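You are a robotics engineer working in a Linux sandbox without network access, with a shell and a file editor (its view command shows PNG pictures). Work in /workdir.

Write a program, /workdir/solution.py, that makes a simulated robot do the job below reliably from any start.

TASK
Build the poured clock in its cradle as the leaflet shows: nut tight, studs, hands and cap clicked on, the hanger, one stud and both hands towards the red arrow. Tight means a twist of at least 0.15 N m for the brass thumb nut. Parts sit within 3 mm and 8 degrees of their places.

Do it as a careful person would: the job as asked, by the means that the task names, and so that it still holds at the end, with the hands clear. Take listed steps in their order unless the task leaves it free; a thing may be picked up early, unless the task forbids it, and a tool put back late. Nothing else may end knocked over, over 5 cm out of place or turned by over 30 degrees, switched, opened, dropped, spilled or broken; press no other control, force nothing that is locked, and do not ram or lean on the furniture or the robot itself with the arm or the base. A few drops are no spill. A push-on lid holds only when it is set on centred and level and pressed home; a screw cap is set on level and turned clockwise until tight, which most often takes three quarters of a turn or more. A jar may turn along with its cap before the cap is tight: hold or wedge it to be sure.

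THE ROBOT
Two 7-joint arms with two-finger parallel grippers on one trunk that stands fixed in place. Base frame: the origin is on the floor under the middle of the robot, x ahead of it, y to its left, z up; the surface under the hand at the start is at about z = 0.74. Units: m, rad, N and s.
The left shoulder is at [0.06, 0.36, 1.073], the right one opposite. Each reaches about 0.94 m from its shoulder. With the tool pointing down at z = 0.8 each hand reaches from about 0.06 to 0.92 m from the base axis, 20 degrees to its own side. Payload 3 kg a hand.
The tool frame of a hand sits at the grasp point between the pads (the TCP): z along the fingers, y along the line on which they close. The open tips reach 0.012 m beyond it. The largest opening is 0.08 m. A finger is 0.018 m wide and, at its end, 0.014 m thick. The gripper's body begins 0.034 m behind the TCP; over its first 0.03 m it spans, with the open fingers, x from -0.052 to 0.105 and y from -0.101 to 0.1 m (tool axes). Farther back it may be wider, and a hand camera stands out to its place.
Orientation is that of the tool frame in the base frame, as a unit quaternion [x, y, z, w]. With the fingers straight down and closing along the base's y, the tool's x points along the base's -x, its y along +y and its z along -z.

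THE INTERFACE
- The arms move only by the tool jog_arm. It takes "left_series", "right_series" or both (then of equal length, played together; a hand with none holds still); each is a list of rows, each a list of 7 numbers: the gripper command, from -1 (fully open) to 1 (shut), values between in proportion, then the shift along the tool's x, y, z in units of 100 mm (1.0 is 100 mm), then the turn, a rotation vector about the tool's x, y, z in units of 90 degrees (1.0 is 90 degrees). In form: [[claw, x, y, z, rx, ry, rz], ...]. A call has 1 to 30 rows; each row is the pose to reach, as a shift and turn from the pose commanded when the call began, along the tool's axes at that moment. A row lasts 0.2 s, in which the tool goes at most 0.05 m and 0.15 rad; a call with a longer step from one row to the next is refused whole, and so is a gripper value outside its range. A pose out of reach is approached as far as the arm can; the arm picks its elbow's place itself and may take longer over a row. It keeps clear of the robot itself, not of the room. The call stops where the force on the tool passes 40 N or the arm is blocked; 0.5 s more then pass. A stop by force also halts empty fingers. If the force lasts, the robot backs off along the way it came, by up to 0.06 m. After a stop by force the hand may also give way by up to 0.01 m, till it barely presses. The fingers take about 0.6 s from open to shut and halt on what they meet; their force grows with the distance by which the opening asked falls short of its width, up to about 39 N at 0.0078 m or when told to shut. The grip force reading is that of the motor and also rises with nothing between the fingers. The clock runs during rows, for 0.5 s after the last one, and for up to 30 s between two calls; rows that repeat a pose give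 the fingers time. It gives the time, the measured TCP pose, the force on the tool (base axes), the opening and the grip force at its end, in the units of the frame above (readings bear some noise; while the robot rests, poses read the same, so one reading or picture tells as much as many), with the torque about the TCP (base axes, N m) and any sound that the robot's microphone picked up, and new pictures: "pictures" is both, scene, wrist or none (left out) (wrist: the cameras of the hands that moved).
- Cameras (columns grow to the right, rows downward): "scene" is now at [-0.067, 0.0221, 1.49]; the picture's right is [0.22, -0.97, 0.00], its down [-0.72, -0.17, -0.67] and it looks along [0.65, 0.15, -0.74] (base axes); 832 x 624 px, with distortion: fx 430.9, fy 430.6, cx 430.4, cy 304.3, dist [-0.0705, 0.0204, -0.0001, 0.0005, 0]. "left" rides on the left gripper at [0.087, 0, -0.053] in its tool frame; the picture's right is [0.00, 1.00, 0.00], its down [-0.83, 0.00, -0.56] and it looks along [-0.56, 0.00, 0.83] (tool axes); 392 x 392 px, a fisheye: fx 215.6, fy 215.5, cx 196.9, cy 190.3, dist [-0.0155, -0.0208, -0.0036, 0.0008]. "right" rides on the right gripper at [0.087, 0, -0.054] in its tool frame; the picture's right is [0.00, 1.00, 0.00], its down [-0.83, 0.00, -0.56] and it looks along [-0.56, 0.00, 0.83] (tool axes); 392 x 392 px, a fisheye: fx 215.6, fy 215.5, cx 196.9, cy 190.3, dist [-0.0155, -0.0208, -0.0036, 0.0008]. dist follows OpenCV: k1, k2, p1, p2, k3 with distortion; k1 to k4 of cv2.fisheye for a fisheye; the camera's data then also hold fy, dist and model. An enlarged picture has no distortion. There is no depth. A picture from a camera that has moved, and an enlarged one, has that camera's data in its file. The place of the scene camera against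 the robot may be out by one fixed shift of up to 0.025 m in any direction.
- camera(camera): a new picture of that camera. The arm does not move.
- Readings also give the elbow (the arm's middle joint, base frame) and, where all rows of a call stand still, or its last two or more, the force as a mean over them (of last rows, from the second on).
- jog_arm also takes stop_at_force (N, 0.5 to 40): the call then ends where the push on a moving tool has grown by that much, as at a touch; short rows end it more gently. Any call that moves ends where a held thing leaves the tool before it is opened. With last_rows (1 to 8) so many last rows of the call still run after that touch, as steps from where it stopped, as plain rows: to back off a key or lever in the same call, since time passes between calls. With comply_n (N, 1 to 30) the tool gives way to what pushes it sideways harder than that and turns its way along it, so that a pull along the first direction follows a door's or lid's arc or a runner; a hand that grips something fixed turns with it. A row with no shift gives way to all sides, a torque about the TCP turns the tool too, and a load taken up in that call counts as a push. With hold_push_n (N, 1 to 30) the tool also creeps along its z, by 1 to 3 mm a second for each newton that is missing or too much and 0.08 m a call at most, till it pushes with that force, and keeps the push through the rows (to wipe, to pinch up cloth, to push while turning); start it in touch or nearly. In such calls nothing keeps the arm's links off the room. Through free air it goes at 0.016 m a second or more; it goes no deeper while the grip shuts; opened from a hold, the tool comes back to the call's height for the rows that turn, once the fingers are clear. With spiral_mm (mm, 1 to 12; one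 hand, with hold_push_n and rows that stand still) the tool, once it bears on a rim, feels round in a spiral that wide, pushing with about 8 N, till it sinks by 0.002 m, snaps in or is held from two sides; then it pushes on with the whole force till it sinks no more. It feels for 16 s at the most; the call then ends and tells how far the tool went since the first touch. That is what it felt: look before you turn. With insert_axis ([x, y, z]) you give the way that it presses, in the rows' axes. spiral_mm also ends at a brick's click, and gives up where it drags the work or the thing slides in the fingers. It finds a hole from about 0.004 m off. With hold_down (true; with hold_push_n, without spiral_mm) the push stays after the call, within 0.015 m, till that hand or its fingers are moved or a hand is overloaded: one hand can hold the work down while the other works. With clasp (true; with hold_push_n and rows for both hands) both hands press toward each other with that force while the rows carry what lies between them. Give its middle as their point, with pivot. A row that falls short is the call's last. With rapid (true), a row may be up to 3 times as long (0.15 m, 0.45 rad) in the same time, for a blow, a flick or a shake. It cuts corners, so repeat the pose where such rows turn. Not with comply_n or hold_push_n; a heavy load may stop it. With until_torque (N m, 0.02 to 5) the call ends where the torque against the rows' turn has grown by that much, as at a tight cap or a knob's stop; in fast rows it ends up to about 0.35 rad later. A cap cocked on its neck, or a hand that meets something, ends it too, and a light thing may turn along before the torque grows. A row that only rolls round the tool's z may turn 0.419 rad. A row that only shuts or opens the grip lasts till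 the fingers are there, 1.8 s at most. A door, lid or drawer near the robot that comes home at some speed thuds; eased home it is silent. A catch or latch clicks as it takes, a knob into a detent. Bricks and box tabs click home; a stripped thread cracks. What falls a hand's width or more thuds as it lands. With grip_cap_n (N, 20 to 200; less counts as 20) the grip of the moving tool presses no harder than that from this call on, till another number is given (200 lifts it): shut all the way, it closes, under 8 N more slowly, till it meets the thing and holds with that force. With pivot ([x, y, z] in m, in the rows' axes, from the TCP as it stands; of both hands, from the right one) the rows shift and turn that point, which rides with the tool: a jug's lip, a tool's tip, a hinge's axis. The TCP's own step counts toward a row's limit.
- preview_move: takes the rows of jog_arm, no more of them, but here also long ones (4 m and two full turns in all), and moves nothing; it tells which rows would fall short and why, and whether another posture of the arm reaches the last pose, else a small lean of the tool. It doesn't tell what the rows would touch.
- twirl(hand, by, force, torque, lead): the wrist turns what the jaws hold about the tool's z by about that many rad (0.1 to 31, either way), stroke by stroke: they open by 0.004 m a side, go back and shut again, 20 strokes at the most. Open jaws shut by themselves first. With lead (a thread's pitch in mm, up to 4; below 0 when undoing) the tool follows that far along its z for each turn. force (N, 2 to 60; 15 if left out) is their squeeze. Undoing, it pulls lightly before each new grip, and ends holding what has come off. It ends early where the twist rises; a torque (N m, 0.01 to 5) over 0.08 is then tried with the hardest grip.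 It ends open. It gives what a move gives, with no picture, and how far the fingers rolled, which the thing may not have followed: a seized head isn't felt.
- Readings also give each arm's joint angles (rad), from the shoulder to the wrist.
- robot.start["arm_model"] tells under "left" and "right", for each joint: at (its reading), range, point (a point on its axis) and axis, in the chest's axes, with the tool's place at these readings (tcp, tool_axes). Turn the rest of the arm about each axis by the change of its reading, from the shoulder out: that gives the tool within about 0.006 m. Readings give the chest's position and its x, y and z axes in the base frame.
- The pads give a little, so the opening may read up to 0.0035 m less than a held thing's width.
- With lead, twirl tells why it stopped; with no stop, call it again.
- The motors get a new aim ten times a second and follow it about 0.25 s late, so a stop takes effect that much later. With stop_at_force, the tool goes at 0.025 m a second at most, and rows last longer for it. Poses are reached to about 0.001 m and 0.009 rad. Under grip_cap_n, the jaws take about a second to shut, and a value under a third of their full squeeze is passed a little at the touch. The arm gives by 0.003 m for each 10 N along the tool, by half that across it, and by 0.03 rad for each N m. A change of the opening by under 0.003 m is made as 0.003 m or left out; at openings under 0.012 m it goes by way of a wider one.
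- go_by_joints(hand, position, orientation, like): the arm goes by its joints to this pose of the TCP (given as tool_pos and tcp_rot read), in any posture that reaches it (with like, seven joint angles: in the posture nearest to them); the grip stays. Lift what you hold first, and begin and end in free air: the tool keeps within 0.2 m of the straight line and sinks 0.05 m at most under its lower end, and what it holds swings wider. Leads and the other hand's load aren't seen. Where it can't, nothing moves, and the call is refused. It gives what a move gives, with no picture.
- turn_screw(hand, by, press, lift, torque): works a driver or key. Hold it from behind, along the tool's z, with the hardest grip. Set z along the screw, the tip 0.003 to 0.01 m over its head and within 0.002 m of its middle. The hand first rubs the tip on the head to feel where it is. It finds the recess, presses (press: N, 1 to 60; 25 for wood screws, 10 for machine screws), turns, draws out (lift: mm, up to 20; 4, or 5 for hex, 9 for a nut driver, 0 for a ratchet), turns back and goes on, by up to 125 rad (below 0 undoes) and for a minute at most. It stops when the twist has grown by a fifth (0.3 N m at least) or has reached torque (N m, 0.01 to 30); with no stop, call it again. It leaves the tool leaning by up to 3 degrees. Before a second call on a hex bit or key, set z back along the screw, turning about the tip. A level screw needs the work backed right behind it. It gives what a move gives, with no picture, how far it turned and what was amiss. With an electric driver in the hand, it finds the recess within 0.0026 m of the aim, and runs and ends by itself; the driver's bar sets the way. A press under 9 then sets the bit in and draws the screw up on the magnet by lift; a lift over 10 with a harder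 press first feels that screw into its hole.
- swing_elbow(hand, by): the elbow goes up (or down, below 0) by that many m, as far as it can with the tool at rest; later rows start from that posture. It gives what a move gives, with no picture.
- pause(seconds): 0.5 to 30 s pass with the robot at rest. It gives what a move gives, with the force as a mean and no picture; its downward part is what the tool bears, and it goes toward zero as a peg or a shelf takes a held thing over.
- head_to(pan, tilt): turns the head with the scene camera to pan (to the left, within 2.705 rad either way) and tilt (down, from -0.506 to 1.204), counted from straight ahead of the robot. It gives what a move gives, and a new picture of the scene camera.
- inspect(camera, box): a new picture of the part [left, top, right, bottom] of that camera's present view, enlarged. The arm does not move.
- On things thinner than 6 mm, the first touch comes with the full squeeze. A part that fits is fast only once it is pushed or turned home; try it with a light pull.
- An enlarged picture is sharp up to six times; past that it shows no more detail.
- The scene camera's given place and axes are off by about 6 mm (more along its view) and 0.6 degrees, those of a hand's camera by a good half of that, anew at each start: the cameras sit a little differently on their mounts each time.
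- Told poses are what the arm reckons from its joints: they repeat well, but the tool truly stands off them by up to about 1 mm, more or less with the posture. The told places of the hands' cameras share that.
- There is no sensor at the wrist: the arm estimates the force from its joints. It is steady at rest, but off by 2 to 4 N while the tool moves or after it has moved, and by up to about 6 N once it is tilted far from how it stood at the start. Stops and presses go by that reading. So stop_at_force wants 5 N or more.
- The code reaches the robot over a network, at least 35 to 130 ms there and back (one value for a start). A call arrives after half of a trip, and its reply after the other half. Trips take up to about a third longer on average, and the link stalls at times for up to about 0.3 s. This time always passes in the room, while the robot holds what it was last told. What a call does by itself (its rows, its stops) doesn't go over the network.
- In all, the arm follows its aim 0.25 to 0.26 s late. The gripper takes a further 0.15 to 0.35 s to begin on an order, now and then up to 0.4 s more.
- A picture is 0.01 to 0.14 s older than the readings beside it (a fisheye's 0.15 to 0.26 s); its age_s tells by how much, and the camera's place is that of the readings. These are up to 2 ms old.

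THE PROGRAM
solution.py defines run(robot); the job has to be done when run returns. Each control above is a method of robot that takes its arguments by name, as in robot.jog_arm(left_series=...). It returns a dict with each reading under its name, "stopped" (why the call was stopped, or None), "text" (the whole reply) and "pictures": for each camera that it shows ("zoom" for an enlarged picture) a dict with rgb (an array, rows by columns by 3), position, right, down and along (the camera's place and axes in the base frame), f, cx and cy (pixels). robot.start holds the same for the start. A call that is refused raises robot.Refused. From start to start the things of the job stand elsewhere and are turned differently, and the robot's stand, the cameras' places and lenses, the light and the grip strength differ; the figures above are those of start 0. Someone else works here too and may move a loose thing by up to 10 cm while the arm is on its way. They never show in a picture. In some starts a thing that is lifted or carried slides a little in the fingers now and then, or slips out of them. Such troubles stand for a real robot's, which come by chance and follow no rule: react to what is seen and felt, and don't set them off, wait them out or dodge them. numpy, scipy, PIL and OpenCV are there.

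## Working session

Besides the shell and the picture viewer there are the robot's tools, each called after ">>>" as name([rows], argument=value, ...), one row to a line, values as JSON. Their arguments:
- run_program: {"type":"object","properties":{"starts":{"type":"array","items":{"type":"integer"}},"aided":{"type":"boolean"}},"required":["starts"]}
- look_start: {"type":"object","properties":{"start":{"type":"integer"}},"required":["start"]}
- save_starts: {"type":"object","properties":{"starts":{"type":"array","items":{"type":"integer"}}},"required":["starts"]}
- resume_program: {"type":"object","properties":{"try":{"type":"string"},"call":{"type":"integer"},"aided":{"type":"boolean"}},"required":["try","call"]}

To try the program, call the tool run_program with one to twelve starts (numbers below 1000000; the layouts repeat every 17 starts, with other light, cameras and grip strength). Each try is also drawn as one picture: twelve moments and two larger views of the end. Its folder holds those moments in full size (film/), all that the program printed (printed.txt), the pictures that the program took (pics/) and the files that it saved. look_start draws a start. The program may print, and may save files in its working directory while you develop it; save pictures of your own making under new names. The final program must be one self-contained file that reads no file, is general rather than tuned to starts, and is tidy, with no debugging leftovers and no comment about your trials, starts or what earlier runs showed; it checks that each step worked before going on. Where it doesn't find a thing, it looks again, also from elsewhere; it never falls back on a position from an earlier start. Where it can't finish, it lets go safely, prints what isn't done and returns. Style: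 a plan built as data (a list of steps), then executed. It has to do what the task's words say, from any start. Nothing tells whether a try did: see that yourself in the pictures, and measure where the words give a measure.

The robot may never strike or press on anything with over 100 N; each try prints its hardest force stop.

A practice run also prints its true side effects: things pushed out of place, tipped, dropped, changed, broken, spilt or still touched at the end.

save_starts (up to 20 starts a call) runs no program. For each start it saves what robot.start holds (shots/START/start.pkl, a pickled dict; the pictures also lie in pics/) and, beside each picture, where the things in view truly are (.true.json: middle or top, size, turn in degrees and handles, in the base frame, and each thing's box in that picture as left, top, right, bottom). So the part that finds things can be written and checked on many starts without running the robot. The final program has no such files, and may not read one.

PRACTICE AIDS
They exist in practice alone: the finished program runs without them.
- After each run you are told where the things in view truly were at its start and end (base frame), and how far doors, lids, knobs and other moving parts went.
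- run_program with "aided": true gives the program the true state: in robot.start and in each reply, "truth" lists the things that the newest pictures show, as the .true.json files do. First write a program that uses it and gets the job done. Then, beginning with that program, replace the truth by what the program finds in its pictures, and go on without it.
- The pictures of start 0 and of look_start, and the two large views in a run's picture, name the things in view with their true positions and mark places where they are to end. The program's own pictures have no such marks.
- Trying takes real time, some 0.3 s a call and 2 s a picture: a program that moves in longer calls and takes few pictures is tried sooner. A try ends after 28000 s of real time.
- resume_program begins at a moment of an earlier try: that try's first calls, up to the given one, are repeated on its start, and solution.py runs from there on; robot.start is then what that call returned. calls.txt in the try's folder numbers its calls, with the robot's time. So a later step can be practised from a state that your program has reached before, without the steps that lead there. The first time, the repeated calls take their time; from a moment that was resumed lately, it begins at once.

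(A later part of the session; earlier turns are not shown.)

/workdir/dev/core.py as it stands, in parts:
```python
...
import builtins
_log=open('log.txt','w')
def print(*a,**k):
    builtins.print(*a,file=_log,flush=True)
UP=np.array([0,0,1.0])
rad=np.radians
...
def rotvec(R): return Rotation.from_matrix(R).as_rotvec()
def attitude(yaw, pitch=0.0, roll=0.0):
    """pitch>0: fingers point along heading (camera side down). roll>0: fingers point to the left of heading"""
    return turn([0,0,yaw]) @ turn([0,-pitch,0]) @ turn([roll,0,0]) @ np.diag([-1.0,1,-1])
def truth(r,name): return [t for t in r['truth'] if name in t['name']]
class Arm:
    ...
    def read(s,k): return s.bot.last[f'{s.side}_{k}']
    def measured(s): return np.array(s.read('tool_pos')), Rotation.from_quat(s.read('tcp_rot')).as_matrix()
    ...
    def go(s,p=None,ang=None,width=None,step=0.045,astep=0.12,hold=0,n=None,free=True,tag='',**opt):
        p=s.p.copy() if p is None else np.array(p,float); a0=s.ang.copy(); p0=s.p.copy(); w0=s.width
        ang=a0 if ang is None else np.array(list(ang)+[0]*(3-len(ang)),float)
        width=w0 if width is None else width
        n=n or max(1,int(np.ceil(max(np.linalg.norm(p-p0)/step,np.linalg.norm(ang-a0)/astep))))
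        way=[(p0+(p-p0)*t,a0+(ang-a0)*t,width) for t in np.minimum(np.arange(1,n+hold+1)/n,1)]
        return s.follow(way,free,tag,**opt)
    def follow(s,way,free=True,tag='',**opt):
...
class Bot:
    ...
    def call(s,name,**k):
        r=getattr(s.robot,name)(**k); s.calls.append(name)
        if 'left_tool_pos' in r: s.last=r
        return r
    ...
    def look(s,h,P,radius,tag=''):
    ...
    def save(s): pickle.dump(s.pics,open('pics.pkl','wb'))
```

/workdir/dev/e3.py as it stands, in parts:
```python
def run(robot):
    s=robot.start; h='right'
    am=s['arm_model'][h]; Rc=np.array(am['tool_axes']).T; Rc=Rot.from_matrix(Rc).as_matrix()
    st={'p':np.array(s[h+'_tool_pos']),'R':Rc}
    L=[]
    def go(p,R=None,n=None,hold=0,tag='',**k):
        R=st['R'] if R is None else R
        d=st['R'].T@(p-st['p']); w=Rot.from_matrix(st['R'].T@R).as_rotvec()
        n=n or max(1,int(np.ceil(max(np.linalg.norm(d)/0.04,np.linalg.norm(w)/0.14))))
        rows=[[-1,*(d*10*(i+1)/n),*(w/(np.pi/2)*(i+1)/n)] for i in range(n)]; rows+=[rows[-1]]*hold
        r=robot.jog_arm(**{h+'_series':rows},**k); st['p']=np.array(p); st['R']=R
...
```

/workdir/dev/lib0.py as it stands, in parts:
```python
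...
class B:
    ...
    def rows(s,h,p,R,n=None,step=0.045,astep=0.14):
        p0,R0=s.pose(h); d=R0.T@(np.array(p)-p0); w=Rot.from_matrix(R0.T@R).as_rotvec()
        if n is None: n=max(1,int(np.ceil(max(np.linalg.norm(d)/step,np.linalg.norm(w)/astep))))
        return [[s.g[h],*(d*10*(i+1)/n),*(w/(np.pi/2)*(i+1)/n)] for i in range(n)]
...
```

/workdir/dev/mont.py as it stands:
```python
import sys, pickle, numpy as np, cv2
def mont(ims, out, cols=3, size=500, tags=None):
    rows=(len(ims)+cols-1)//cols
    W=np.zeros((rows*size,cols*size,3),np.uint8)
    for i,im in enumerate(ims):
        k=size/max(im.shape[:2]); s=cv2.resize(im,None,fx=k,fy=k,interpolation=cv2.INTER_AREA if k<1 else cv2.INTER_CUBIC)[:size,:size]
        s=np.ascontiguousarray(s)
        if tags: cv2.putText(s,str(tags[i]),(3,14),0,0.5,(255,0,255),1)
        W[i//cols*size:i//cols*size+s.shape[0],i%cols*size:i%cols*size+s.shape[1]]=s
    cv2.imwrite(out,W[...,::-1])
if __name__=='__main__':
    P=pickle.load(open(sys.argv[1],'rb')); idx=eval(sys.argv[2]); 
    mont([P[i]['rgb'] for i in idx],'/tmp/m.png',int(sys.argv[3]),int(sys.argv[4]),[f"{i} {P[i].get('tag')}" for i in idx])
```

```bash
cd /workdir/dev; d=$(ls -d ../runs/* | tail -1); grep -A1 -e PROBE $d/log.txt | grep -v '^--' | cut -c1-260 | tr -s ' '; python3 mont.py $d/pics.pkl "range(5)" 3 500
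```

```text
3 PROBE [34. 0. 0.] 0.0 r [ 0.5 -0.0008 0.7525] e [ 0. -0.8 12.5] a [34.3 -0. -0.1] F [2.0, -0.1, 0.1] w 0.0 2.1 stops so far: 1, the hardest at 40 N stopped in row 14 (right hand): the force on the tool passed its limit at 40 N (the readings are from 
 q [0.452, 0.646, 0.206, 2.098, -0.307, 0.426, 0.3]
6 PROBE [34. 0. 0.] 0.08 r [ 0.4995 -0.0003 0.7522] e [-0.5 -0.3 12.2] a [34.4 -0. 0. ] F [-1.1, -2.3, 0.7] w 0.08 0.1 stops so far: 2, the hardest at 40 N stopped in row 13 (right hand): the force on the tool passed its limit at 40 N (the readings are fr
 q [0.454, 0.646, 0.206, 2.098, -0.304, 0.426, 0.297]
9 PROBE [34. 20. 0.] 0.013 r [ 0.5003 -0. 0.7545] e [ 0.3 -0. 14.5] a [34.3 20.1 -0.2] F [-0.8, -1.0, 1.0] w 0.0134 0.1 stops so far: 2, the hardest at 40 N stopped in row 13 (right hand): the force on the tool changed by as much as was asked; the comma
 q [0.745, 0.646, -0.138, 2.264, -0.497, -0.129, 0.559]
12 PROBE [34. 30. 0.] 0.013 r [0.5002 0.001 0.7554] e [ 0.2 1. 15.4] a [34.5 30.2 -0. ] F [0.0, -0.9, 1.9] w 0.0134 0.1 stops so far: 2, the hardest at 40 N stopped in row 14 (right hand): the force on the tool changed by as much as was asked; the commande
 q [1.031, 0.745, -0.422, 2.307, -0.454, -0.442, 0.653]
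15 PROBE [34. 40. 0.] 0.013 r [0.5006 0.0002 0.8166] e [ 0.6 0.2 76.6] a [34.5 39.8 0. ] F [0.3, -0.3, 0.1] w 0.0134 0.0 right hand out of reach, approached as far as the arm can: row 6 (row 6: joint 6 at its end (1 is at the shoulder); short by 0.007 m and
 q [0.929, 0.597, -0.234, 2.443, -0.031, -0.572, 0.211]
19 PROBE [34. 55. 0.] 0.013 r [0.5008 0.0013 0.8722] e [ 0.8 1.3 132.2] a [34.7 43.7 -0.3] F [0.3, 0.1, 1.6] w 0.0134 0.0 right hand out of reach, approached as far as the arm can: row 1 (row 1: joint 6 at its end (1 is at the shoulder); short by 0.01 m an
 q [1.019, 0.464, -0.323, 2.508, -0.024, -0.564, 0.209]
23 PROBE [214. -40. 0.] 0.013 r [ 0.5001 -0.0003 0.7549] e [ 0.1 -0.3 14.9] a [214. -40.3 -0. ] F [1.1, 1.0, 1.2] w 0.0134 0.1 stops so far: 2, the hardest at 40 N stopped in row 13 (right hand): the force on the tool changed by as much as was asked; the 
 q [-0.363, 1.007, 0.906, 2.176, -2.505, 0.602, -1.283]
26 PROBE [214. -55. 0.] 0.013 r [ 0.5002 -0.0005 0.7869] e [ 0.2 -0.5 46.9] a [214.4 -55.1 0.1] F [-1.6, -1.6, 1.3] w 0.0134 0.1 right hand out of reach, approached as far as the arm can: row 10 (row 10: joint 5 at its end (1 is at the shoulder); short by
 q [-0.496, 1.051, 1.012, 2.295, -2.866, 0.785, -1.089]
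29 PROBE [214. -70. 0.] 0.013 r [0.5004 0.0005 0.8695] e [ 0.4 0.5 129.5] a [214.8 -61.9 0.4] F [-3.1, -1.8, 1.2] w 0.0134 0.0 right hand out of reach, approached as far as the arm can: row 1 (row 1: joint 5 at its end (1 is at the shoulder); short by 0
 q [-0.651, 0.958, 1.199, 2.405, -2.857, 0.812, -1.086]Traceback (most recent call last):
  File "/workdir/dev/mont.py", line 12, in <module>
    P=pickle.load(open(sys.argv[1],'rb')); idx=eval(sys.argv[2]);
                  ~~~~^^^^^^^^^^^^^^^^^^
FileNotFoundError: [Errno 2] No such file or directory: '../runs/006_start5/pics.pkl'
```

```bash
cd /workdir/dev
cat > kin.py <<'EOF'
class Chain:
    def __init__(s, model, chest):
        s.at=np.array(model['at']); s.range=np.array(model['range']); s.axis=np.array(model['axis']); s.axis/=np.linalg.norm(s.axis,axis=1)[:,None]
        s.point=np.array(model['point'])+chest; s.tcp=np.array(model['tcp'])+chest; s.axes=np.array(model['tool_axes']).T
    def forward(s,q):
        turns=Rotation.from_rotvec(s.axis*(q-s.at)[:,None]).as_matrix()
        R,t=np.eye(3),np.zeros(3); pts,axs=[],[]
        for T,p,a in zip(turns,s.point,s.axis):
            pts.append(R@p+t); axs.append(R@a)
            t=t+R@(p-T@p); R=R@T
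        tcp=R@s.tcp+t; pts,axs=np.array(pts),np.array(axs)
        return tcp,R@s.axes,np.vstack([np.cross(axs,tcp-pts).T,axs.T]),pts
    def solve(s,p,R,q,rounds=60):
        lo,hi=s.range.T; q=np.array(q,float)
        for i in range(rounds):
            tcp,axes,J,_=s.forward(q)
            e=np.r_[p-tcp,rotvec(R@axes.T)]
            inv=J.T@np.linalg.inv(J@J.T+1e-4*np.eye(6))
            push=np.maximum(0,lo+0.6-q)-np.maximum(0,q-hi+0.6)
            dq=inv@e+(np.eye(7)-inv@J)@push*(0.5 if i<rounds-8 else 0)
            q=np.clip(q+dq*min(1,0.3/(np.abs(dq).max()+1e-9)),lo,hi)
            if np.abs(dq).max()<2e-4: break
        return q,np.linalg.norm(e[:3])+0.1*np.linalg.norm(e[3:]),np.minimum(q-lo,hi-q).min()
EOF
cat > /tmp/t.py <<'EOF'
exec(open('core.py').read().replace("_log=open('log.txt','w')","import sys;_log=sys.stdout")); exec(open('kin.py').read())
st=pickle.load(open('../shots/5/start.pkl','rb')); ch=Chain(st['arm_model']['left'],np.array([0,0,1.073]))
for name,c in (('face5',[0.774,0.276,0.81]),('face4',[0.676,0.331,0.81]),('face10',[0.781,0.493,0.81]),('nest15',[0.746,-0.067,0.84]),('nest1',[0.632,0.147,0.84])):
  for tau in (50,68):
    for side in (1,-1):
      out=[]
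      for phi in range(-135,136,22):
        f=rad(phi); P=np.array(c)-0.08*np.array([np.cos(f),np.sin(f),0])
        q=ch.at.copy(); p0=ch.tcp
        for t in np.linspace(0.1,1,10):
            q,e,m=ch.solve(p0+(P-p0)*t,attitude((f-side*np.pi/2)*t,0,side*rad(tau)*t),q,20 if t<1 else 60)
        out.append('%4d:%s'%(phi,('%.2f'%m if e<0.001 else ' -- ')))
      print(name.ljust(6),tau,'%2d'%side,' '.join(out))
EOF
python3 /tmp/t.py
```

```text
face5  50  1 -135: --  -113: --   -91:0.33  -69:0.49  -47:0.51  -25:0.41   -3:0.28   19:0.76   41:1.02   63:0.87   85:0.58  107: --   129: -- 
face5  50 -1 -135: --  -113: --   -91:0.69  -69:0.91  -47:0.96  -25:0.50   -3: --    19:0.10   41: --    63: --    85: --   107: --   129: -- 
face5  68  1 -135: --  -113: --   -91:0.16  -69: --   -47:0.10  -25: --    -3: --    19:0.56   41:0.95   63:0.76   85:0.32  107: --   129: -- 
face5  68 -1 -135: --  -113: --   -91:0.54  -69:0.82  -47:0.96  -25:0.32   -3: --    19: --    41: --    63: --    85: --   107: --   129: -- 
face4  50  1 -135: --  -113:0.13  -91:0.36  -69:0.52  -47:0.19  -25:0.34   -3:0.13   19:0.47   41:0.82   63:1.02   85:0.95  107:0.72  129: -- 
face4  50 -1 -135: --  -113:0.71  -91:0.94  -69:1.02  -47:0.82  -25:0.49   -3:0.13   19: --    41:0.10   63: --    85: --   107: --   129: -- 
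face4  68  1 -135: --  -113:0.03  -91: --   -69: --   -47:0.13  -25: --    -3: --    19:0.40   41:0.81   63:1.02   85:0.81  107:0.46  129: -- 
face4  68 -1 -135: --  -113:0.45  -91:0.80  -69:1.01  -47:0.81  -25:0.42   -3: --    19: --    41:0.15   63: --    85: --   107: --   129: -- 
face10 50  1 -135: --  -113: --   -91: --   -69:0.37  -47:0.52  -25:0.20   -3:0.35   19:0.34   41:0.85   63:0.94   85:0.77  107: --   129: -- 
face10 50 -1 -135: --  -113: --   -91: --   -69:0.72  -47:0.94  -25:0.99   -3:0.42   19: --    41:0.30   63: --    85: --   107: --   129: -- 
face10 68  1 -135: --  -113: --   -91: --   -69:0.19  -47: --   -25:0.23   -3: --    19:0.00   41:0.75   63:0.87   85:0.65  107: --   129: -- 
face10 68 -1 -135: --  -113: --   -91: --   -69:0.59  -47:0.86  -25:0.86   -3:0.16   19: --    41:0.03   63: --    85: --   107: --   129: -- 
nest15 50  1 -135: --  -113: --   -91:0.51  -69:0.52  -47:0.59  -25:0.53   -3:0.94   19:0.87   41:0.59   63: --    85: --   107: --   129: -- 
nest15 50 -1 -135: --  -113: --   -91:0.73  -69:0.78  -47:0.20  -25:0.12   -3:0.46   19: --    41: --    63: --    85: --   107: --   129: -- 
nest15 68  1 -135: --  -113: --   -91: --   -69: --   -47:0.01  -25:0.00   -3:0.75   19:0.81   41:0.46   63: --    85: --   107: --   129: -- 
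nest15 68 -1 -135: --  -113: --   -91:0.63  -69:0.70  -47:0.28  -25: --    -3:0.23   19: --    41: --    63: --    85: --   107: --   129: -- 
nest1  50  1 -135:0.12 -113:0.35  -91:0.53  -69:0.06  -47:0.49  -25:0.20   -3:0.40   19:0.74   41:0.92   63:1.07   85:0.85  107:0.50  129: -- 
nest1  50 -1 -135:0.72 -113:0.97  -91:1.02  -69:0.80  -47:0.66  -25:0.21   -3: --    19:0.39   41: --    63: --    85: --   107: --   129: -- 
nest1  68  1 -135:0.04 -113:0.20  -91: --   -69:0.01  -47: --   -25: --    -3:0.27   19:0.70   41:0.96   63:0.94   85:0.65  107: --   129: -- 
nest1  68 -1 -135:0.44 -113:0.81  -91:1.04  -69:0.80  -47:0.56  -25: --    -3: --    19:0.29   41: --    63: --    85: --   107: --   129: -- 
```

```bash
cd /workdir/dev; cat > e4.py <<'EOF'
def run(robot):
    b=Bot(robot); b.scene=robot.start['pictures']['scene']; L,R=b.left,b.right
    R.go([0.35,-0.55,1.0],[-0.5])
    try:
      for ang,w,z0 in (([0,0,-30],0.006,0.035),([0,0,-50],0.006,0.07),([0,0,-60],0.006,0.08),([0,0,-70],0.006,0.095),([0,0,-70],0.08,0.095),([0,0,-50],0.08,0.07),
           ([-90,35,0],0.013,0.045),([-90,45,0],0.013,0.06),([-90,60,0],0.013,0.085),([0,0,0],0.013,None),([90,-45,0],0.013,0.03),([90,-60,0],0.013,0.04),([90,-75,0],0.013,0.055),([90,-88,0],0.013,0.065),([0,0,0],0.013,None),([-180,0,0],0.013,None),([-180,0,60],0.006,0.08),([-180,0,70],0.006,0.095)):
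        P=np.array([0.43,-0.05,0.89])
        L.go(P,rad(ang),w,tag='over')
        if z0 is None: continue
        L.go([P[0],P[1],0.74+z0])
        r=L.go([P[0],P[1],0.745],stop_at_force=6,step=0.002,tag='PROBE %s %s'%(ang,w))
        print('   q',L.read('joint angles'),L.read('moment'))
        if abs(ang[2])==70 or ang[1] in(-75,45): b.look('scene',L.p+[0,0.03,0.03],0.15,'p')
        L.go(P)
    finally: b.save()
EOF
cat core.py e4.py > ../solution.py
```

```text
(no output)
```

>>> run_program(starts=[5])

```text
start 5: the program ran to its end; ended at 128 s after 70 calls; force stops 0; side effects: none; picture: runs/007_start5/film.png
truly, at the start (base frame, m): clock cradle middle [0.747, 0.002, 0.763], turned 0.0 degrees; black clock movement middle [0.568, 0.279, 0.772], turned -101.0 degrees; poured clock face middle [0.774, 0.276, 0.782], turned -89.0 degrees; brass thumb nut middle [0.564, -0.25, 0.749], turned 13.0 degrees; brass hour stud middle [0.8, -0.332, 0.756], turned -164.0 degrees; brass hour stud middle [0.782, -0.253, 0.756], turned 176.0 degrees; brass hour stud middle [0.666, -0.212, 0.756], turned -35.0 degrees; brass hour stud middle [0.791, -0.406, 0.756], turned -45.0 degrees; short yellow hand middle [0.686, -0.243, 0.759], turned -92.0 degrees; long white hand middle [0.693, -0.303, 0.759], turned -92.0 degrees; clock hand board middle [0.721, -0.309, 0.749], turned -92.0 degrees; clock face board middle [0.724, 0.274, 0.759], turned -89.0 degrees; clock leaflet middle [0.997, 0.01, 0.873], turned -90.0 degrees
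truly, at the end (base frame, m): clock cradle middle [0.747, 0.002, 0.763], turned 0.0 degrees; black clock movement middle [0.568, 0.279, 0.772], turned -101.0 degrees; poured clock face middle [0.774, 0.276, 0.782], turned -89.0 degrees; brass thumb nut middle [0.564, -0.25, 0.749], turned 13.0 degrees; brass hour stud middle [0.8, -0.332, 0.756], turned -164.0 degrees; brass hour stud middle [0.782, -0.253, 0.756], turned 176.0 degrees; brass hour stud middle [0.666, -0.212, 0.756], turned -35.0 degrees; brass hour stud middle [0.791, -0.406, 0.756], turned -45.0 degrees; short yellow hand middle [0.686, -0.243, 0.759], turned -92.0 degrees; long white hand middle [0.693, -0.303, 0.759], turned -92.0 degrees; red centre cap middle [0.826, -0.176, 0.744], turned -116.0 degrees; clock hand board middle [0.721, -0.309, 0.749], turned -92.0 degrees
```

```bash
cd /workdir/dev; d=$(ls -d ../runs/* | tail -1); grep -A1 -e PROBE $d/log.txt | grep -v '^--' | grep -v -e ' w [0-9.]* [0-9.]*$' | cut -c1-300 | tr -s ' ' | sed -e 's/stops so far.*stopped in/stop/' -e 's/the force on the tool changed.*/touch/'; python3 mont.py $d/pics.pkl "range(5)" 3 500
```

```text
4 PROBE [0, 0, -30] 0.006 l [ 0.4306 -0.0496 0.7594] e [ 0.6 0.4 14.4] a [ -0.1 0. -30. ] F [-0.9, 0.6, 2.1] w 0.006 0.0 stopped in row 11 (left hand): touch
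 q [0.176, 0.742, 0.709, 2.211, 1.152, -0.052, -0.501] [0.0, 0.08, 0.08]
8 PROBE [0, 0, -50] 0.006 l [ 0.4291 -0.0513 0.789 ] e [-0.9 -1.3 38.1] a [ 0.2 -0.1 -49.8] F [-3.3, -1.0, 2.9] w 0.006 0.1 stopped in row 13 (left hand): touch
 q [0.134, 0.634, 0.627, 2.203, 1.901, 0.367, -1.257] [0.37, -0.04, 0.25]
12 PROBE [0, 0, -60] 0.006 l [ 0.4298 -0.0494 0.8047] e [-0.2 0.6 43.9] a [ 0.1 -0.2 -59.3] F [-3.6, 0.2, 2.5] w 0.006 0.1 stopped in row 10 (left hand): touch
 q [0.066, 0.611, 0.621, 2.255, 1.936, 0.567, -1.335] [0.24, 0.06, 0.42]
16 PROBE [0, 0, -70] 0.006 l [ 0.4304 -0.0497 0.8195] e [ 0.4 0.3 43.2] a [ -0.2 0.1 -69.9] F [-7.6, 8.0, 19.7] w 0.006 0.1 stopped in row 10 (left hand): touch
 q [0.005, 0.62, 0.609, 2.29, 1.939, 0.778, -1.403] [2.33, 0.39, 0.57]
21 PROBE [0, 0, -70] 0.08 l [ 0.4299 -0.0512 0.8196] e [-0. -1.1 43.3] a [ 0.2 0.1 -69.8] F [-1.2, -0.3, 1.9] w 0.08 0.1 stopped in row 11 (left hand): touch
 q [0.017, 0.616, 0.6, 2.29, 1.955, 0.778, -1.407] [0.28, 0.17, 0.23]
26 PROBE [0, 0, -50] 0.08 l [ 0.4294 -0.0505 0.7893] e [-0.6 -0.5 38.4] a [ 0. 0.1 -50.1] F [-1.9, 0.4, 2.2] w 0.0799 0.1 stopped in row 13 (left hand): touch
 q [0.171, 0.616, 0.585, 2.208, 1.901, 0.396, -1.246] [0.14, 0.07, 0.19]
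30 PROBE [-90, 35, 0] 0.013 l [ 0.4296 -0.0503 0.7551] e [-0.4 -0.3 10.1] a [-90.1 35.1 0. ] F [-2.7, 1.6, 0.7] w 0.0134 0.1 stopped in row 18 (left hand): touch
 q [-0.08, 0.939, 0.942, 2.234, 1.03, -0.204, -2.142] [-0.05, -0.15, 0.2]
34 PROBE [-90, 45, 0] 0.013 l [ 0.4298 -0.0501 0.7729] e [-0.2 -0.1 27.9] a [-90.1 45.1 0.2] F [-2.2, 1.4, -0.2] w 0.0134 0.1 stopped in row 16 (left hand): touch
 q [-0.072, 0.843, 0.88, 2.124, 1.874, 0.073, -2.962] [-0.09, -0.05, 0.12]
39 PROBE [-90, 60, 0] 0.013 l [ 0.4304 -0.0494 0.7994] e [ 0.4 0.6 34.4] a [-89.6 59.7 -0. ] F [-4.3, -0.2, 1.9] w 0.0134 0.0 stopped in row 16 (left hand): touch
 q [-0.264, 0.869, 0.96, 2.208, 1.888, 0.3, -3.082] [0.28, -0.05, 0.33]
44 PROBE [90, -45, 0] 0.013 l [ 0.4306 -0.0508 0.7549] e [ 0.6 -0.8 9.9] a [ 89.7 -45.1 -0.3] F [-2.3, -0.7, 1.8] w 0.0134 0.0 stopped in row 11 (left hand): touch
 q [1.571, 0.824, -0.799, 2.239, 2.145, 1.021, 0.716] [0.29, -0.09, 0.22]
48 PROBE [90, -60, 0] 0.013 l [ 0.4304 -0.0494 0.7622] e [ 0.4 0.6 17.2] a [ 90.2 -59.8 0.4] F [-3.0, 0.0, 3.2] w 0.0134 0.0 stopped in row 11 (left hand): touch
 q [1.452, 0.82, -0.752, 2.286, 2.281, 1.281, 0.552] [0.39, -0.05, 0.35]
52 PROBE [90, -75, 0] 0.013 l [ 0.4299 -0.0507 0.7787] e [-0.1 -0.7 33.7] a [ 89.7 -75.1 -0.2] F [-3.9, -1.3, 2.2] w 0.0134 0.0 stopped in row 10 (left hand): touch
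 q [1.328, 0.84, -0.688, 2.314, 2.368, 1.571, 0.436] [0.39, 0.04, 0.52]
57 PROBE [90, -88, 0] 0.013 l [ 0.4303 -0.0503 0.7905] e [ 0.3 -0.3 45.5] a [ 95.2 -88.1 5.2] F [-2.0, -1.9, 1.1] w 0.0134 0.1 stopped in row 10 (left hand): touch
 q [1.21, 0.892, -0.611, 2.3, 2.421, 1.822, 0.375] [0.12, 0.09, 0.21]
64 PROBE [-180, 0, 60] 0.006 l [ 0.4308 -0.0496 0.8056] e [ 0.8 0.4 44.8] a [-180.1 -0.2 59.9] F [-3.1, 0.6, 3.9] w 0.0068 0.1 stopped in row 9 (left hand): touch
 q [-0.543, 1.306, 1.028, 2.435, -0.251, -0.272, -2.978] [0.22, 0.03, 0.45]
68 PROBE [-180, 0, 70] 0.006 l [ 0.4303 -0.0501 0.8192] e [ 0.4 -0.1 44.3] a [-180.2 0.4 69.6] F [-4.2, 0.9, 0.7] w 0.0068 0.0 stopped in row 10 (left hand): touch
 q [-0.675, 1.517, 1.045, 2.429, -0.438, -0.222, -2.99] [-0.07, -0.06, 0.49]
```

```bash
cd /workdir/dev
cat > e5.py <<'EOF'
def vec(a): return np.array([np.cos(a),np.sin(a),0])
def run(robot):
    b=Bot(robot); b.scene=robot.start['pictures']['scene']; L,R=b.left,b.right; s=robot.start
    T=truth(s,'movement')[0]; hm=rad(T['yaw']+90); mv=np.array(T['centre'])-0.009*vec(hm); top=T['foot_top_z'][0]+0.016
    T=truth(s,'cradle')[0]; hc=rad(T['yaw']+90); nest=np.array(T['centre'])-0.015*vec(hc)
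    T=truth(s,'poured')[0]; fc=np.array(T['centre']); hf=rad(T['yaw'])
    try:
        R.go([0.35,-0.5,1.0],[-0.5])
        y0=hm-np.pi; y1=hc-np.pi
        L.go([mv[0],mv[1],top+0.06],[y0],0.075); L.go([mv[0],mv[1],top-0.001],step=0.02); L.go(width=0.0,tag='grip')
        L.go(L.p+[0,0,0.08]); b.look('left',L.p,0.05,'held')
        L.go([nest[0],nest[1],0.86],[y1]); L.go([nest[0],nest[1],0.80]);  b.look('left',L.p,0.05,'over')
        L.go([nest[0],nest[1],0.775],step=0.002,stop_at_force=6,tag='seat'); b.look('left',L.p,0.05,'in')
        r=L.go(width=0.068); L.go(L.p+[0,0,0.07]); b.look('left',nest+[0,0,0.02],0.06,'done'); print(truth(b.pics[-1],'movement'))
        L.go([0.55,0.4,0.95],[0])
        phi=rad(-60); u=vec(phi)
        def att(phi,slope): return [phi+np.pi/2,0,-(np.pi/2-slope)]
        def tcp(contact,phi,slope,w,depth):
            u=vec(phi); z=u*np.cos(slope)-UP*np.sin(slope); y=u*np.sin(slope)+UP*np.cos(slope)
            return contact+y*w/2+z*(depth-0.012)
        rim=np.array([fc[0],fc[1],0.779])-0.085*u
        P=tcp(rim-[0,0,0.002],phi,rad(36),0.08,0.014)
        L.go(P-0.04*u+[0,0,0.08],att(phi,rad(36)),0.08); L.go(P-0.03*u+[0,0,0.003],step=0.02); L.go(P,step=0.005,stop_at_force=6,tag='under')
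        b.look('scene',fc,0.16,'under')
        piv=rim+0.12*u; way=[]
        for t in np.linspace(0,1,16)[1:]:
            a=rad(23)*t; sl=rad(36-13*t); w=0.08+(0.012-0.08)*t
            way.append((tcp(piv+0.12*(-u*np.cos(a)+UP*np.sin(a)),phi,sl,w,0.014),np.array(att(phi,sl)),w))
        L.follow(way,tag='lever'); b.look('scene',fc,0.16,'lever')
        L.go(L.p-0.003*(u*np.sin(rad(23))+UP*np.cos(rad(23))),width=0.0,hold=4,tag='clamp'); b.look('scene',fc,0.16,'clamp'); print(truth(b.pics[-1],'poured'))
        L.go(L.p+[0,0,0.08],step=0.01,tag='lift'); L.go(None,att(phi,rad(17)),astep=0.03); b.look('scene',fc+[0,0,0.04],0.16,'lift'); print(truth(b.pics[-1],'poured'))
        b.look('left',L.p+0.08*u,0.12,'edge')
        b.call('pause',seconds=5); b.look('scene',fc+[0,0,0.04],0.16,'lift'); T=truth(b.pics[-1],'poured')[0]; print(T)
        off=L.measured()[1].T@(np.array(T['centre'])-L.measured()[0]); print('off',off)
        d=(hc-hf+np.pi/4)%(np.pi/2)-np.pi/4; phi2=phi+d; print('phi2',np.degrees(phi2))
        A=att(phi2,rad(17)); u=vec(phi2)
        L.go(np.array([nest[0],nest[1],0.87])-attitude(*A)@off,A,step=0.02,astep=0.05,tag='carry')
        L.go(np.array([nest[0],nest[1],0.828])-attitude(*A)@off,step=0.01,tag='hover'); b.look('scene',nest+[0,0,0.04],0.16,'hover');b.look('left',nest+[0,0,0.05],0.03,'edge'); print(truth(b.pics[-1],'poured'),nest)
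        L.go(np.array([nest[0],nest[1],0.811])-attitude(*A)@off,step=0.002,stop_at_force=5,tag='onpin'); b.look('scene',nest+[0,0,0.04],0.16,'onpin')
        p0=L.p.copy(); sl=rad(17); y=u*np.sin(sl)+UP*np.cos(sl); c0=p0-0.003*y+0.002*(-u*np.cos(sl)+UP*np.sin(sl))
        way=[]
        for t in np.linspace(0,1,20)[1:]:
            a=rad(17)*(1-t); w=min(0.08,0.008+0.072*t*1.4); sl=rad(17+19*max(0,(t-0.5)/0.5))
            c=np.array([nest[0],nest[1],0])-u*0.085*np.cos(a); c[2]=c0[2]+(0.783-c0[2])*t
            P=tcp(c,phi2,sl,w,0.014); P[2]=max(P[2],0.753+0.1*np.cos(sl)-0.043*np.sin(sl))
            way.append((P,np.array(att(phi2,sl)),w))
        L.follow(way[:9],tag='lower'); b.look('scene',nest+[0,0,0.04],0.16,'lower')
        L.follow(way[9:],tag='lower'); b.look('scene',nest+[0,0,0.04],0.16,'lower2')
        L.go(L.p-0.035*u,step=0.005); L.go(L.p+[0,0,0.1]); b.look('scene',nest+[0,0,0.04],0.16,'end'); print(truth(b.pics[-1],'poured'),truth(b.pics[-1],'movem'))
        L.go([0.4,0.45,1.0],[0]); b.look('scene',fc,0.16,'stand')
    finally: b.save()
EOF
cat core.py e5.py > ../solution.py
cat > lg <<'EOF'
#!/bin/bash
d=${1:-$(ls -d /workdir/runs/* | tail -1)}
cat $d/log.txt | tr -s ' ' | sed -e 's/stops so far: [0-9]*, the hardest at [0-9]* N//' -e 's/the force on the tool changed by as much as was asked[^)]*)*/touch/' -e "s/'size': [^]]*], //g" | cut -c1-${W:-330}
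EOF
chmod +x lg
```

```text
(no output)
```

>>> run_program(starts=[4], aided=true)

```text
start 4: the program ran to its end; ended at 59 s after 44 calls; force stops 1, the hardest at 40 N; side effects: none; picture: runs/008_start4/film.png
truly, at the start (base frame, m): clock cradle middle [0.694, 0.036, 0.763], turned 104.0 degrees; black clock movement middle [0.513, 0.298, 0.773], turned 48.0 degrees; poured clock face middle [0.676, 0.331, 0.782], turned -97.0 degrees; brass thumb nut middle [0.397, -0.166, 0.744], turned -25.0 degrees; brass hour stud middle [0.739, -0.278, 0.756], turned 111.0 degrees; brass hour stud middle [0.671, -0.357, 0.756], turned -138.0 degrees; brass hour stud middle [0.824, -0.305, 0.756], turned 127.0 degrees; brass hour stud middle [0.711, -0.239, 0.756], turned 102.0 degrees; short yellow hand middle [0.64, -0.185, 0.759], turned -90.0 degrees; long white hand middle [0.649, -0.245, 0.759], turned -90.0 degrees; red centre cap middle [0.686, -0.169, 0.753], turned -86.0 degrees; clock face board middle [0.627, 0.337, 0.759], turned -97.0 degrees; clock leaflet middle [0.947, 0.043, 0.873], turned -90.0 degrees; clock hand board middle [0.678, -0.25, 0.749], turned -90.0 degrees
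truly, at the end (base frame, m): clock cradle middle [0.695, 0.036, 0.763], turned 104.0 degrees; black clock movement middle [0.701, 0.037, 0.794], turned 104.0 degrees; poured clock face middle [0.685, 0.318, 0.782], turned -96.0 degrees; brass thumb nut middle [0.397, -0.166, 0.744], turned -25.0 degrees; brass hour stud middle [0.739, -0.278, 0.756], turned 111.0 degrees; brass hour stud middle [0.671, -0.357, 0.756], turned -138.0 degrees; brass hour stud middle [0.824, -0.305, 0.756], turned 127.0 degrees; brass hour stud middle [0.711, -0.239, 0.756], turned 102.0 degrees; short yellow hand middle [0.64, -0.185, 0.759], turned -90.0 degrees; long white hand middle [0.649, -0.245, 0.759], turned -90.0 degrees; red centre cap middle [0.686, -0.169, 0.753], turned -86.0 degrees; clock face board middle [0.627, 0.337, 0.759], turned -97.0 degrees
```

```bash
cd /workdir/dev; d=$(ls -d ../runs/* | tail -1); ./lg; python3 mont.py $d/pics.pkl "range(len(P))" 5 320
```

```text
1 r [ 0.3506 -0.4999 1.0005] e [0.6 0.1 0.5] a [-28.4 0.2 0.1] F [-0.1, 1.6, -0.8] w 0.0799 0.0
2 l [0.5195 0.2913 0.8249] e [-0.2 -0.7 -0.1] a [-41.9 0.1 -0.3] F [0.9, 0.1, -0.4] w 0.0751 0.1
3 l [0.5204 0.2919 0.7641] e [ 0.7 -0.1 0.1] a [-41.8 -0.3 0.1] F [-1.6, 1.1, 0.5] w 0.0751 0.1
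4 grip l [0.5198 0.2924 0.7641] e [-0.1 0.4 0.1] a [-42.2 0.2 0.2] F [-0.6, 0.5, -1.7] w 0.0553 47.0
5 l [0.5202 0.292 0.8438] e [ 0.3 -0.1 -0.2] a [-42.3 0.2 0.2] F [-0.6, 1.2, 0.2] w 0.0553 46.4
7 l [0.7091 0.0394 0.8601] e [ 0.5 -0.2 0.1] a [13.9 -0. 0. ] F [0.7, 0.9, -1.3] w 0.0553 46.9
8 l [0.709 0.04 0.8012] e [0.4 0.4 1.2] a [13.8 0.1 -0. ] F [-1.4, 0.6, -1.2] w 0.0553 46.6
10 seat l [0.709 0.0401 0.7847] e [0.4 0.5 9.7] a [13.8 0. 0.1] F [-0.5, -0.5, -1.2] w 0.0553 46.7 stopped in row 11 (left hand): touch
12 l [0.709 0.0401 0.7847] e [0. 0. 0.] a [14.4 -0.1 0.1] F [0.7, -0.2, -1.0] w 0.0682 0.0
13 l [0.7082 0.041 0.8545] e [-0.8 0.9 -0.2] a [13.6 0.4 0.1] F [-0.9, 0.6, 0.0] w 0.0682 0.0
[{'name': 'black clock movement', 'centre': [0.701, 0.038, 0.794], 'yaw': 104.0, 'tilt': 0, 'foot_top_z': [0.77, 0.817]}]
15 l [0.5498 0.4012 0.9498] e [-0.2 1.2 -0.2] a [-0.2 0.2 -0.2] F [0.1, -1.4, -0.4] w 0.0682 0.1
16 l [0.6272 0.4181 0.8878] e [ 1.1 0.6 -0.4] a [ 30.2 0.1 -54. ] F [-0.5, 1.2, -1.3] w 0.0799 0.1
17 l [0.6313 0.4085 0.8115] e [ 0.2 -0.3 0.3] a [ 30. 0.1 -54. ] F [-1.2, 1.9, -0.6] w 0.0799 0.1
18 under l [0.6464 0.3826 0.808 ] e [ 0.3 -0.2 -0.2] a [ 30. -0.1 -53.9] F [0.2, 1.2, -1.8] w 0.0799 0.0
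20 lever l [0.6407 0.3926 0.8296] e [ 0.3 -0.1 -1. ] a [ 30.1 -0. -66.8] F [1.0, 0.7, -1.8] w 0.0122 0.1
22 clamp l [0.6397 0.3936 0.8278] e [-0.1 -0.1 0.1] a [ 30. 0. -66.9] F [1.4, 0.5, -0.8] w 0.0 33.4
[{'name': 'poured clock face', 'centre': [0.685, 0.318, 0.782], 'yaw': -96.0, 'tilt': 0, 'foot_top_z': [0.779, 0.785]}]
24 lift l [0.6395 0.3933 0.9077] e [-0.3 -0.4 0. ] a [ 30.1 -0. -66.8] F [1.0, 2.2, -3.1] w 0.0 33.3
25 l [0.64 0.3938 0.9073] e [ 0.2 0.2 -0.4] a [ 30.1 -0.1 -73.2] F [0.1, 1.5, -1.4] w 0.0 33.2
[{'name': 'poured clock face', 'centre': [0.685, 0.318, 0.782], 'yaw': -96.0, 'tilt': 0, 'foot_top_z': [0.779, 0.785]}]
{'name': 'poured clock face', 'centre': [0.685, 0.318, 0.782], 'yaw': -96.0, 'tilt': 0, 'foot_top_z': [0.779, 0.785]}
off [-0.0012 0.0947 0.1205]
phi2 -38.99999999999998
30 carry l [0.6389 0.0938 0.996 ] e [-0.8 0. 0.3] a [ 50.9 -0.4 -73. ] F [-0.4, 1.4, -3.9] w 0.0 33.0
31 hover l [0.6394 0.0939 0.954 ] e [-0.3 0.1 0.3] a [ 50.8 -0. -72.8] F [1.2, 2.2, -1.5] w 0.0 33.2
[{'name': 'poured clock face', 'centre': [0.685, 0.318, 0.782], 'yaw': -96.0, 'tilt': 0, 'foot_top_z': [0.779, 0.785]}] [0.7086 0.0396 0.763 ]
34 onpin l [0.6393 0.0934 0.9373] e [-0.4 -0.4 0.6] a [ 50.8 -0. -72.8] F [-0.4, 1.6, -0.8] w 0.0 33.0
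36 lower l [0.6508 0.0866 0.8889] e [-0.3 0.5 0.1] a [ 50.8 -0.3 -73.1] F [0.7, 2.9, -1.3] w 0.056 0.1
38 lower l [0.6623 0.0769 0.829 ] e [ 0.3 -0.4 14.8] a [ 50.7 -0.3 -53.6] F [-6.9, 4.3, 32.7] w 0.0776 0.0
40 l [0.6601 0.0795 0.8245] e [ 25. -19.4 -4.5] a [ 50.8 -0.1 -52.8] F [0.8, 1.8, -2.1] w 0.0799 0.0  stopped in row 2 (left hand): the force on the tool passed its limit at 40 N (the readings are from after the stop); the commanded pose is now the measured one
41 l [0.6603 0.0795 0.9242] e [ 0.2 0. -0.3] a [ 50.7 -0.1 -52.9] F [0.9, 2.0, -2.9] w 0.0799 0.1 
[{'name': 'poured clock face', 'centre': [0.685, 0.318, 0.782], 'yaw': -96.0, 'tilt': 0, 'foot_top_z': [0.779, 0.785]}] [{'name': 'black clock movement', 'centre': [0.701, 0.037, 0.794], 'yaw': 104.0, 'tilt': 0, 'foot_top_z': [0.77, 0.817]}]
43 l [0.3987 0.4498 0.9995] e [-1.3 -0.2 -0.5] a [ 0.1 -0.1 -0.3] F [0.2, 0.5, 0.6] w 0.0799 0.0 
```

View /tmp/m.png

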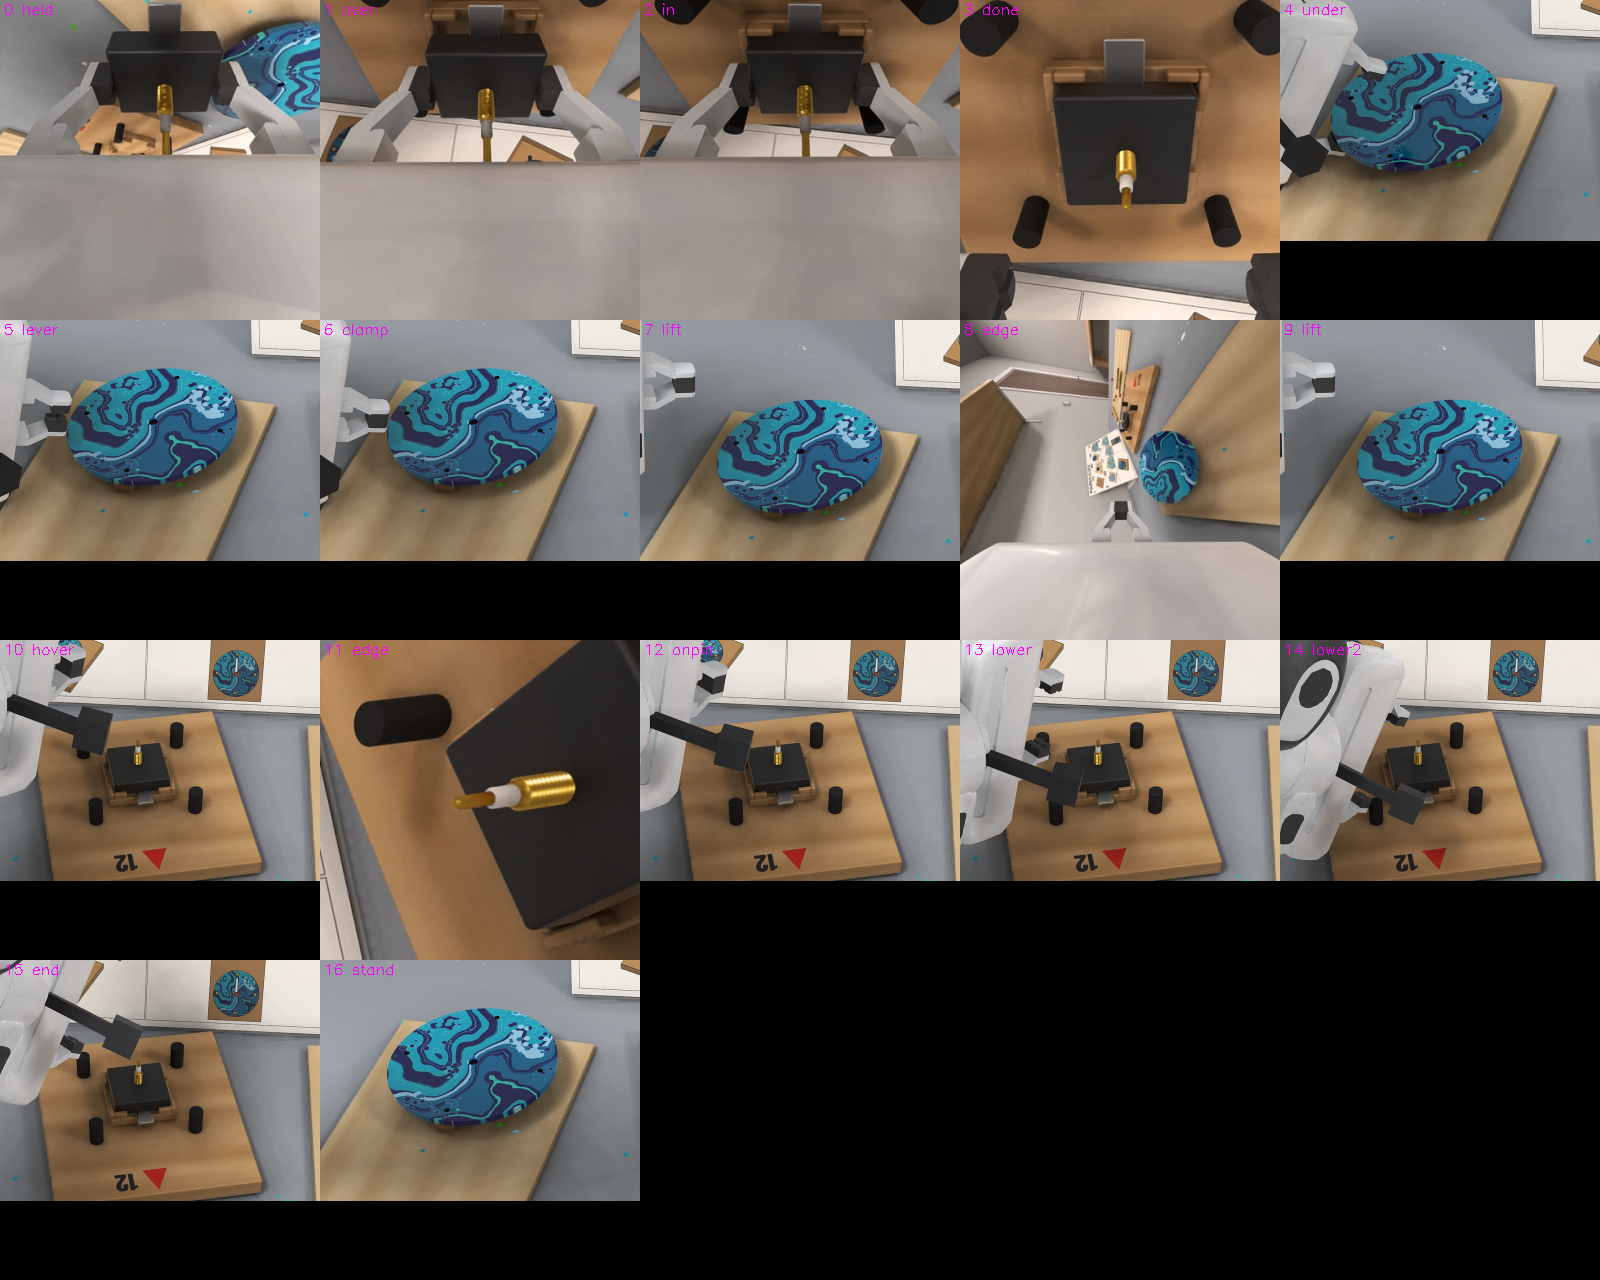

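```bash
cd /workdir/dev; d=$(ls -d ../runs/* | tail -1); python3 -c "
import pickle
P=pickle.load(open('$d/pics.pkl','rb'))
for p in P[3:8]: print(p['tag'],[ (t['centre'],t['yaw'],t['tilt']) for t in p['truth'] if 'poured' in t['name']])
"; python3 mont.py $d/pics.pkl "[4,5]" 2 800; python3 -c "
import cv2
cv2.imwrite('/tmp/m.png',cv2.imread('/tmp/m.png')[:600])"
```

```text
done [([0.676, 0.331, 0.782], -97.0, 0)]
under [([0.676, 0.331, 0.782], -97.0, 0)]
lever [([0.685, 0.318, 0.782], -96.0, 0)]
clamp [([0.685, 0.318, 0.782], -96.0, 0)]
lift [([0.685, 0.318, 0.782], -96.0, 0)]
```

View /tmp/m.png

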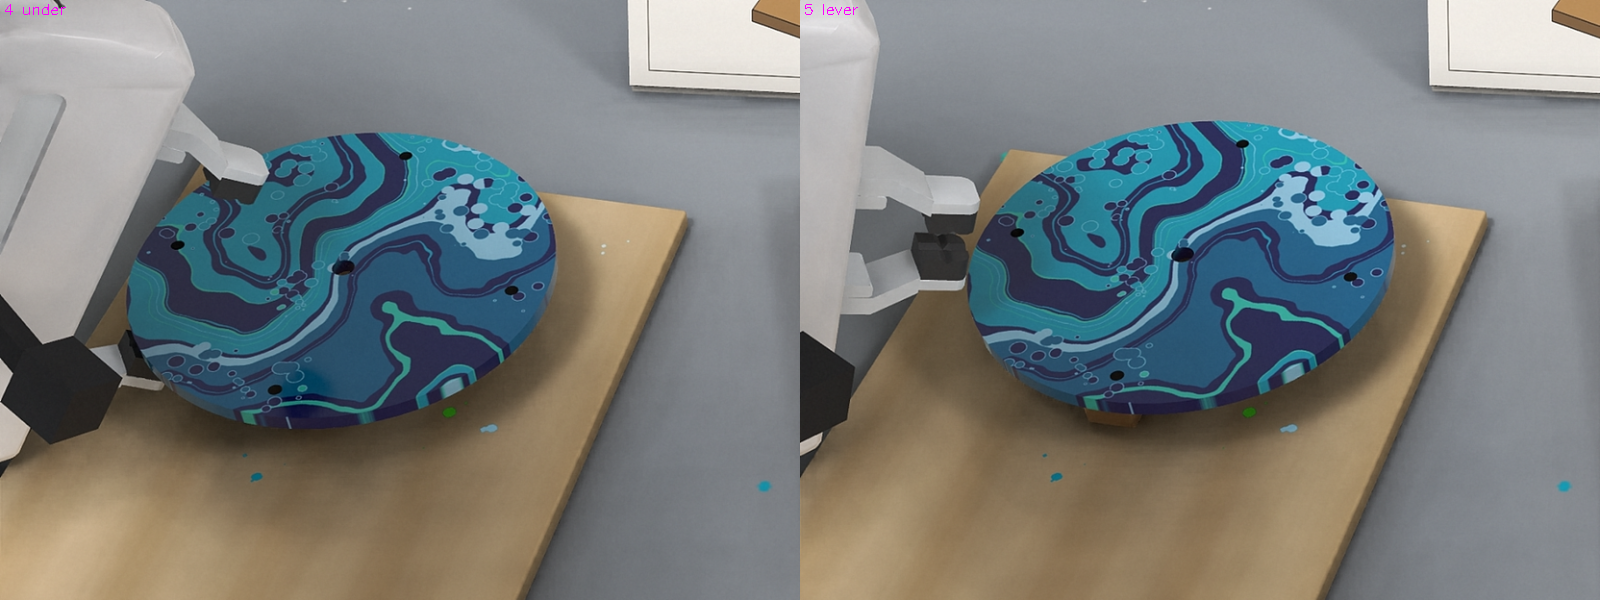

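```bash
cd /workdir/dev; cat > e6.py <<'EOF'
def vec(a): return np.array([np.cos(a),np.sin(a),0])
def att(phi,slope): return [phi+np.pi/2,0,-(np.pi/2-slope)]
def tcp(contact,phi,slope,w,depth):
    u=vec(phi); z=u*np.cos(slope)-UP*np.sin(slope); y=u*np.sin(slope)+UP*np.cos(slope)
    return contact+y*w/2+z*(depth-0.012)
def run(robot):
    b=Bot(robot); L,R=b.left,b.right; s=robot.start
    fc=np.array([0.676,0.331,0.782])
    try:
        phi=rad(-60); u=vec(phi)
        rim=np.array([fc[0],fc[1],0.779])-0.085*u
        piv=rim+0.12*u; way=[]
        for t in np.linspace(0,1,11):
            a=rad(23)*t; sl=rad(36-13*t); w=0.08+(0.012-0.08)*t
            c=piv+0.12*(-u*np.cos(a)+UP*np.sin(a))
            L.go(tcp(c,phi,sl,w,0.014),att(phi,sl),w,n=3)
            p=b.look('left',c,0.045,'%.1f'%t); print([(t['centre'],t['tilt']) for t in p['truth'] if 'poured' in t['name']])
    finally: b.save()
EOF
cat core.py e6.py > ../solution.py
```

```text
(no output)
```

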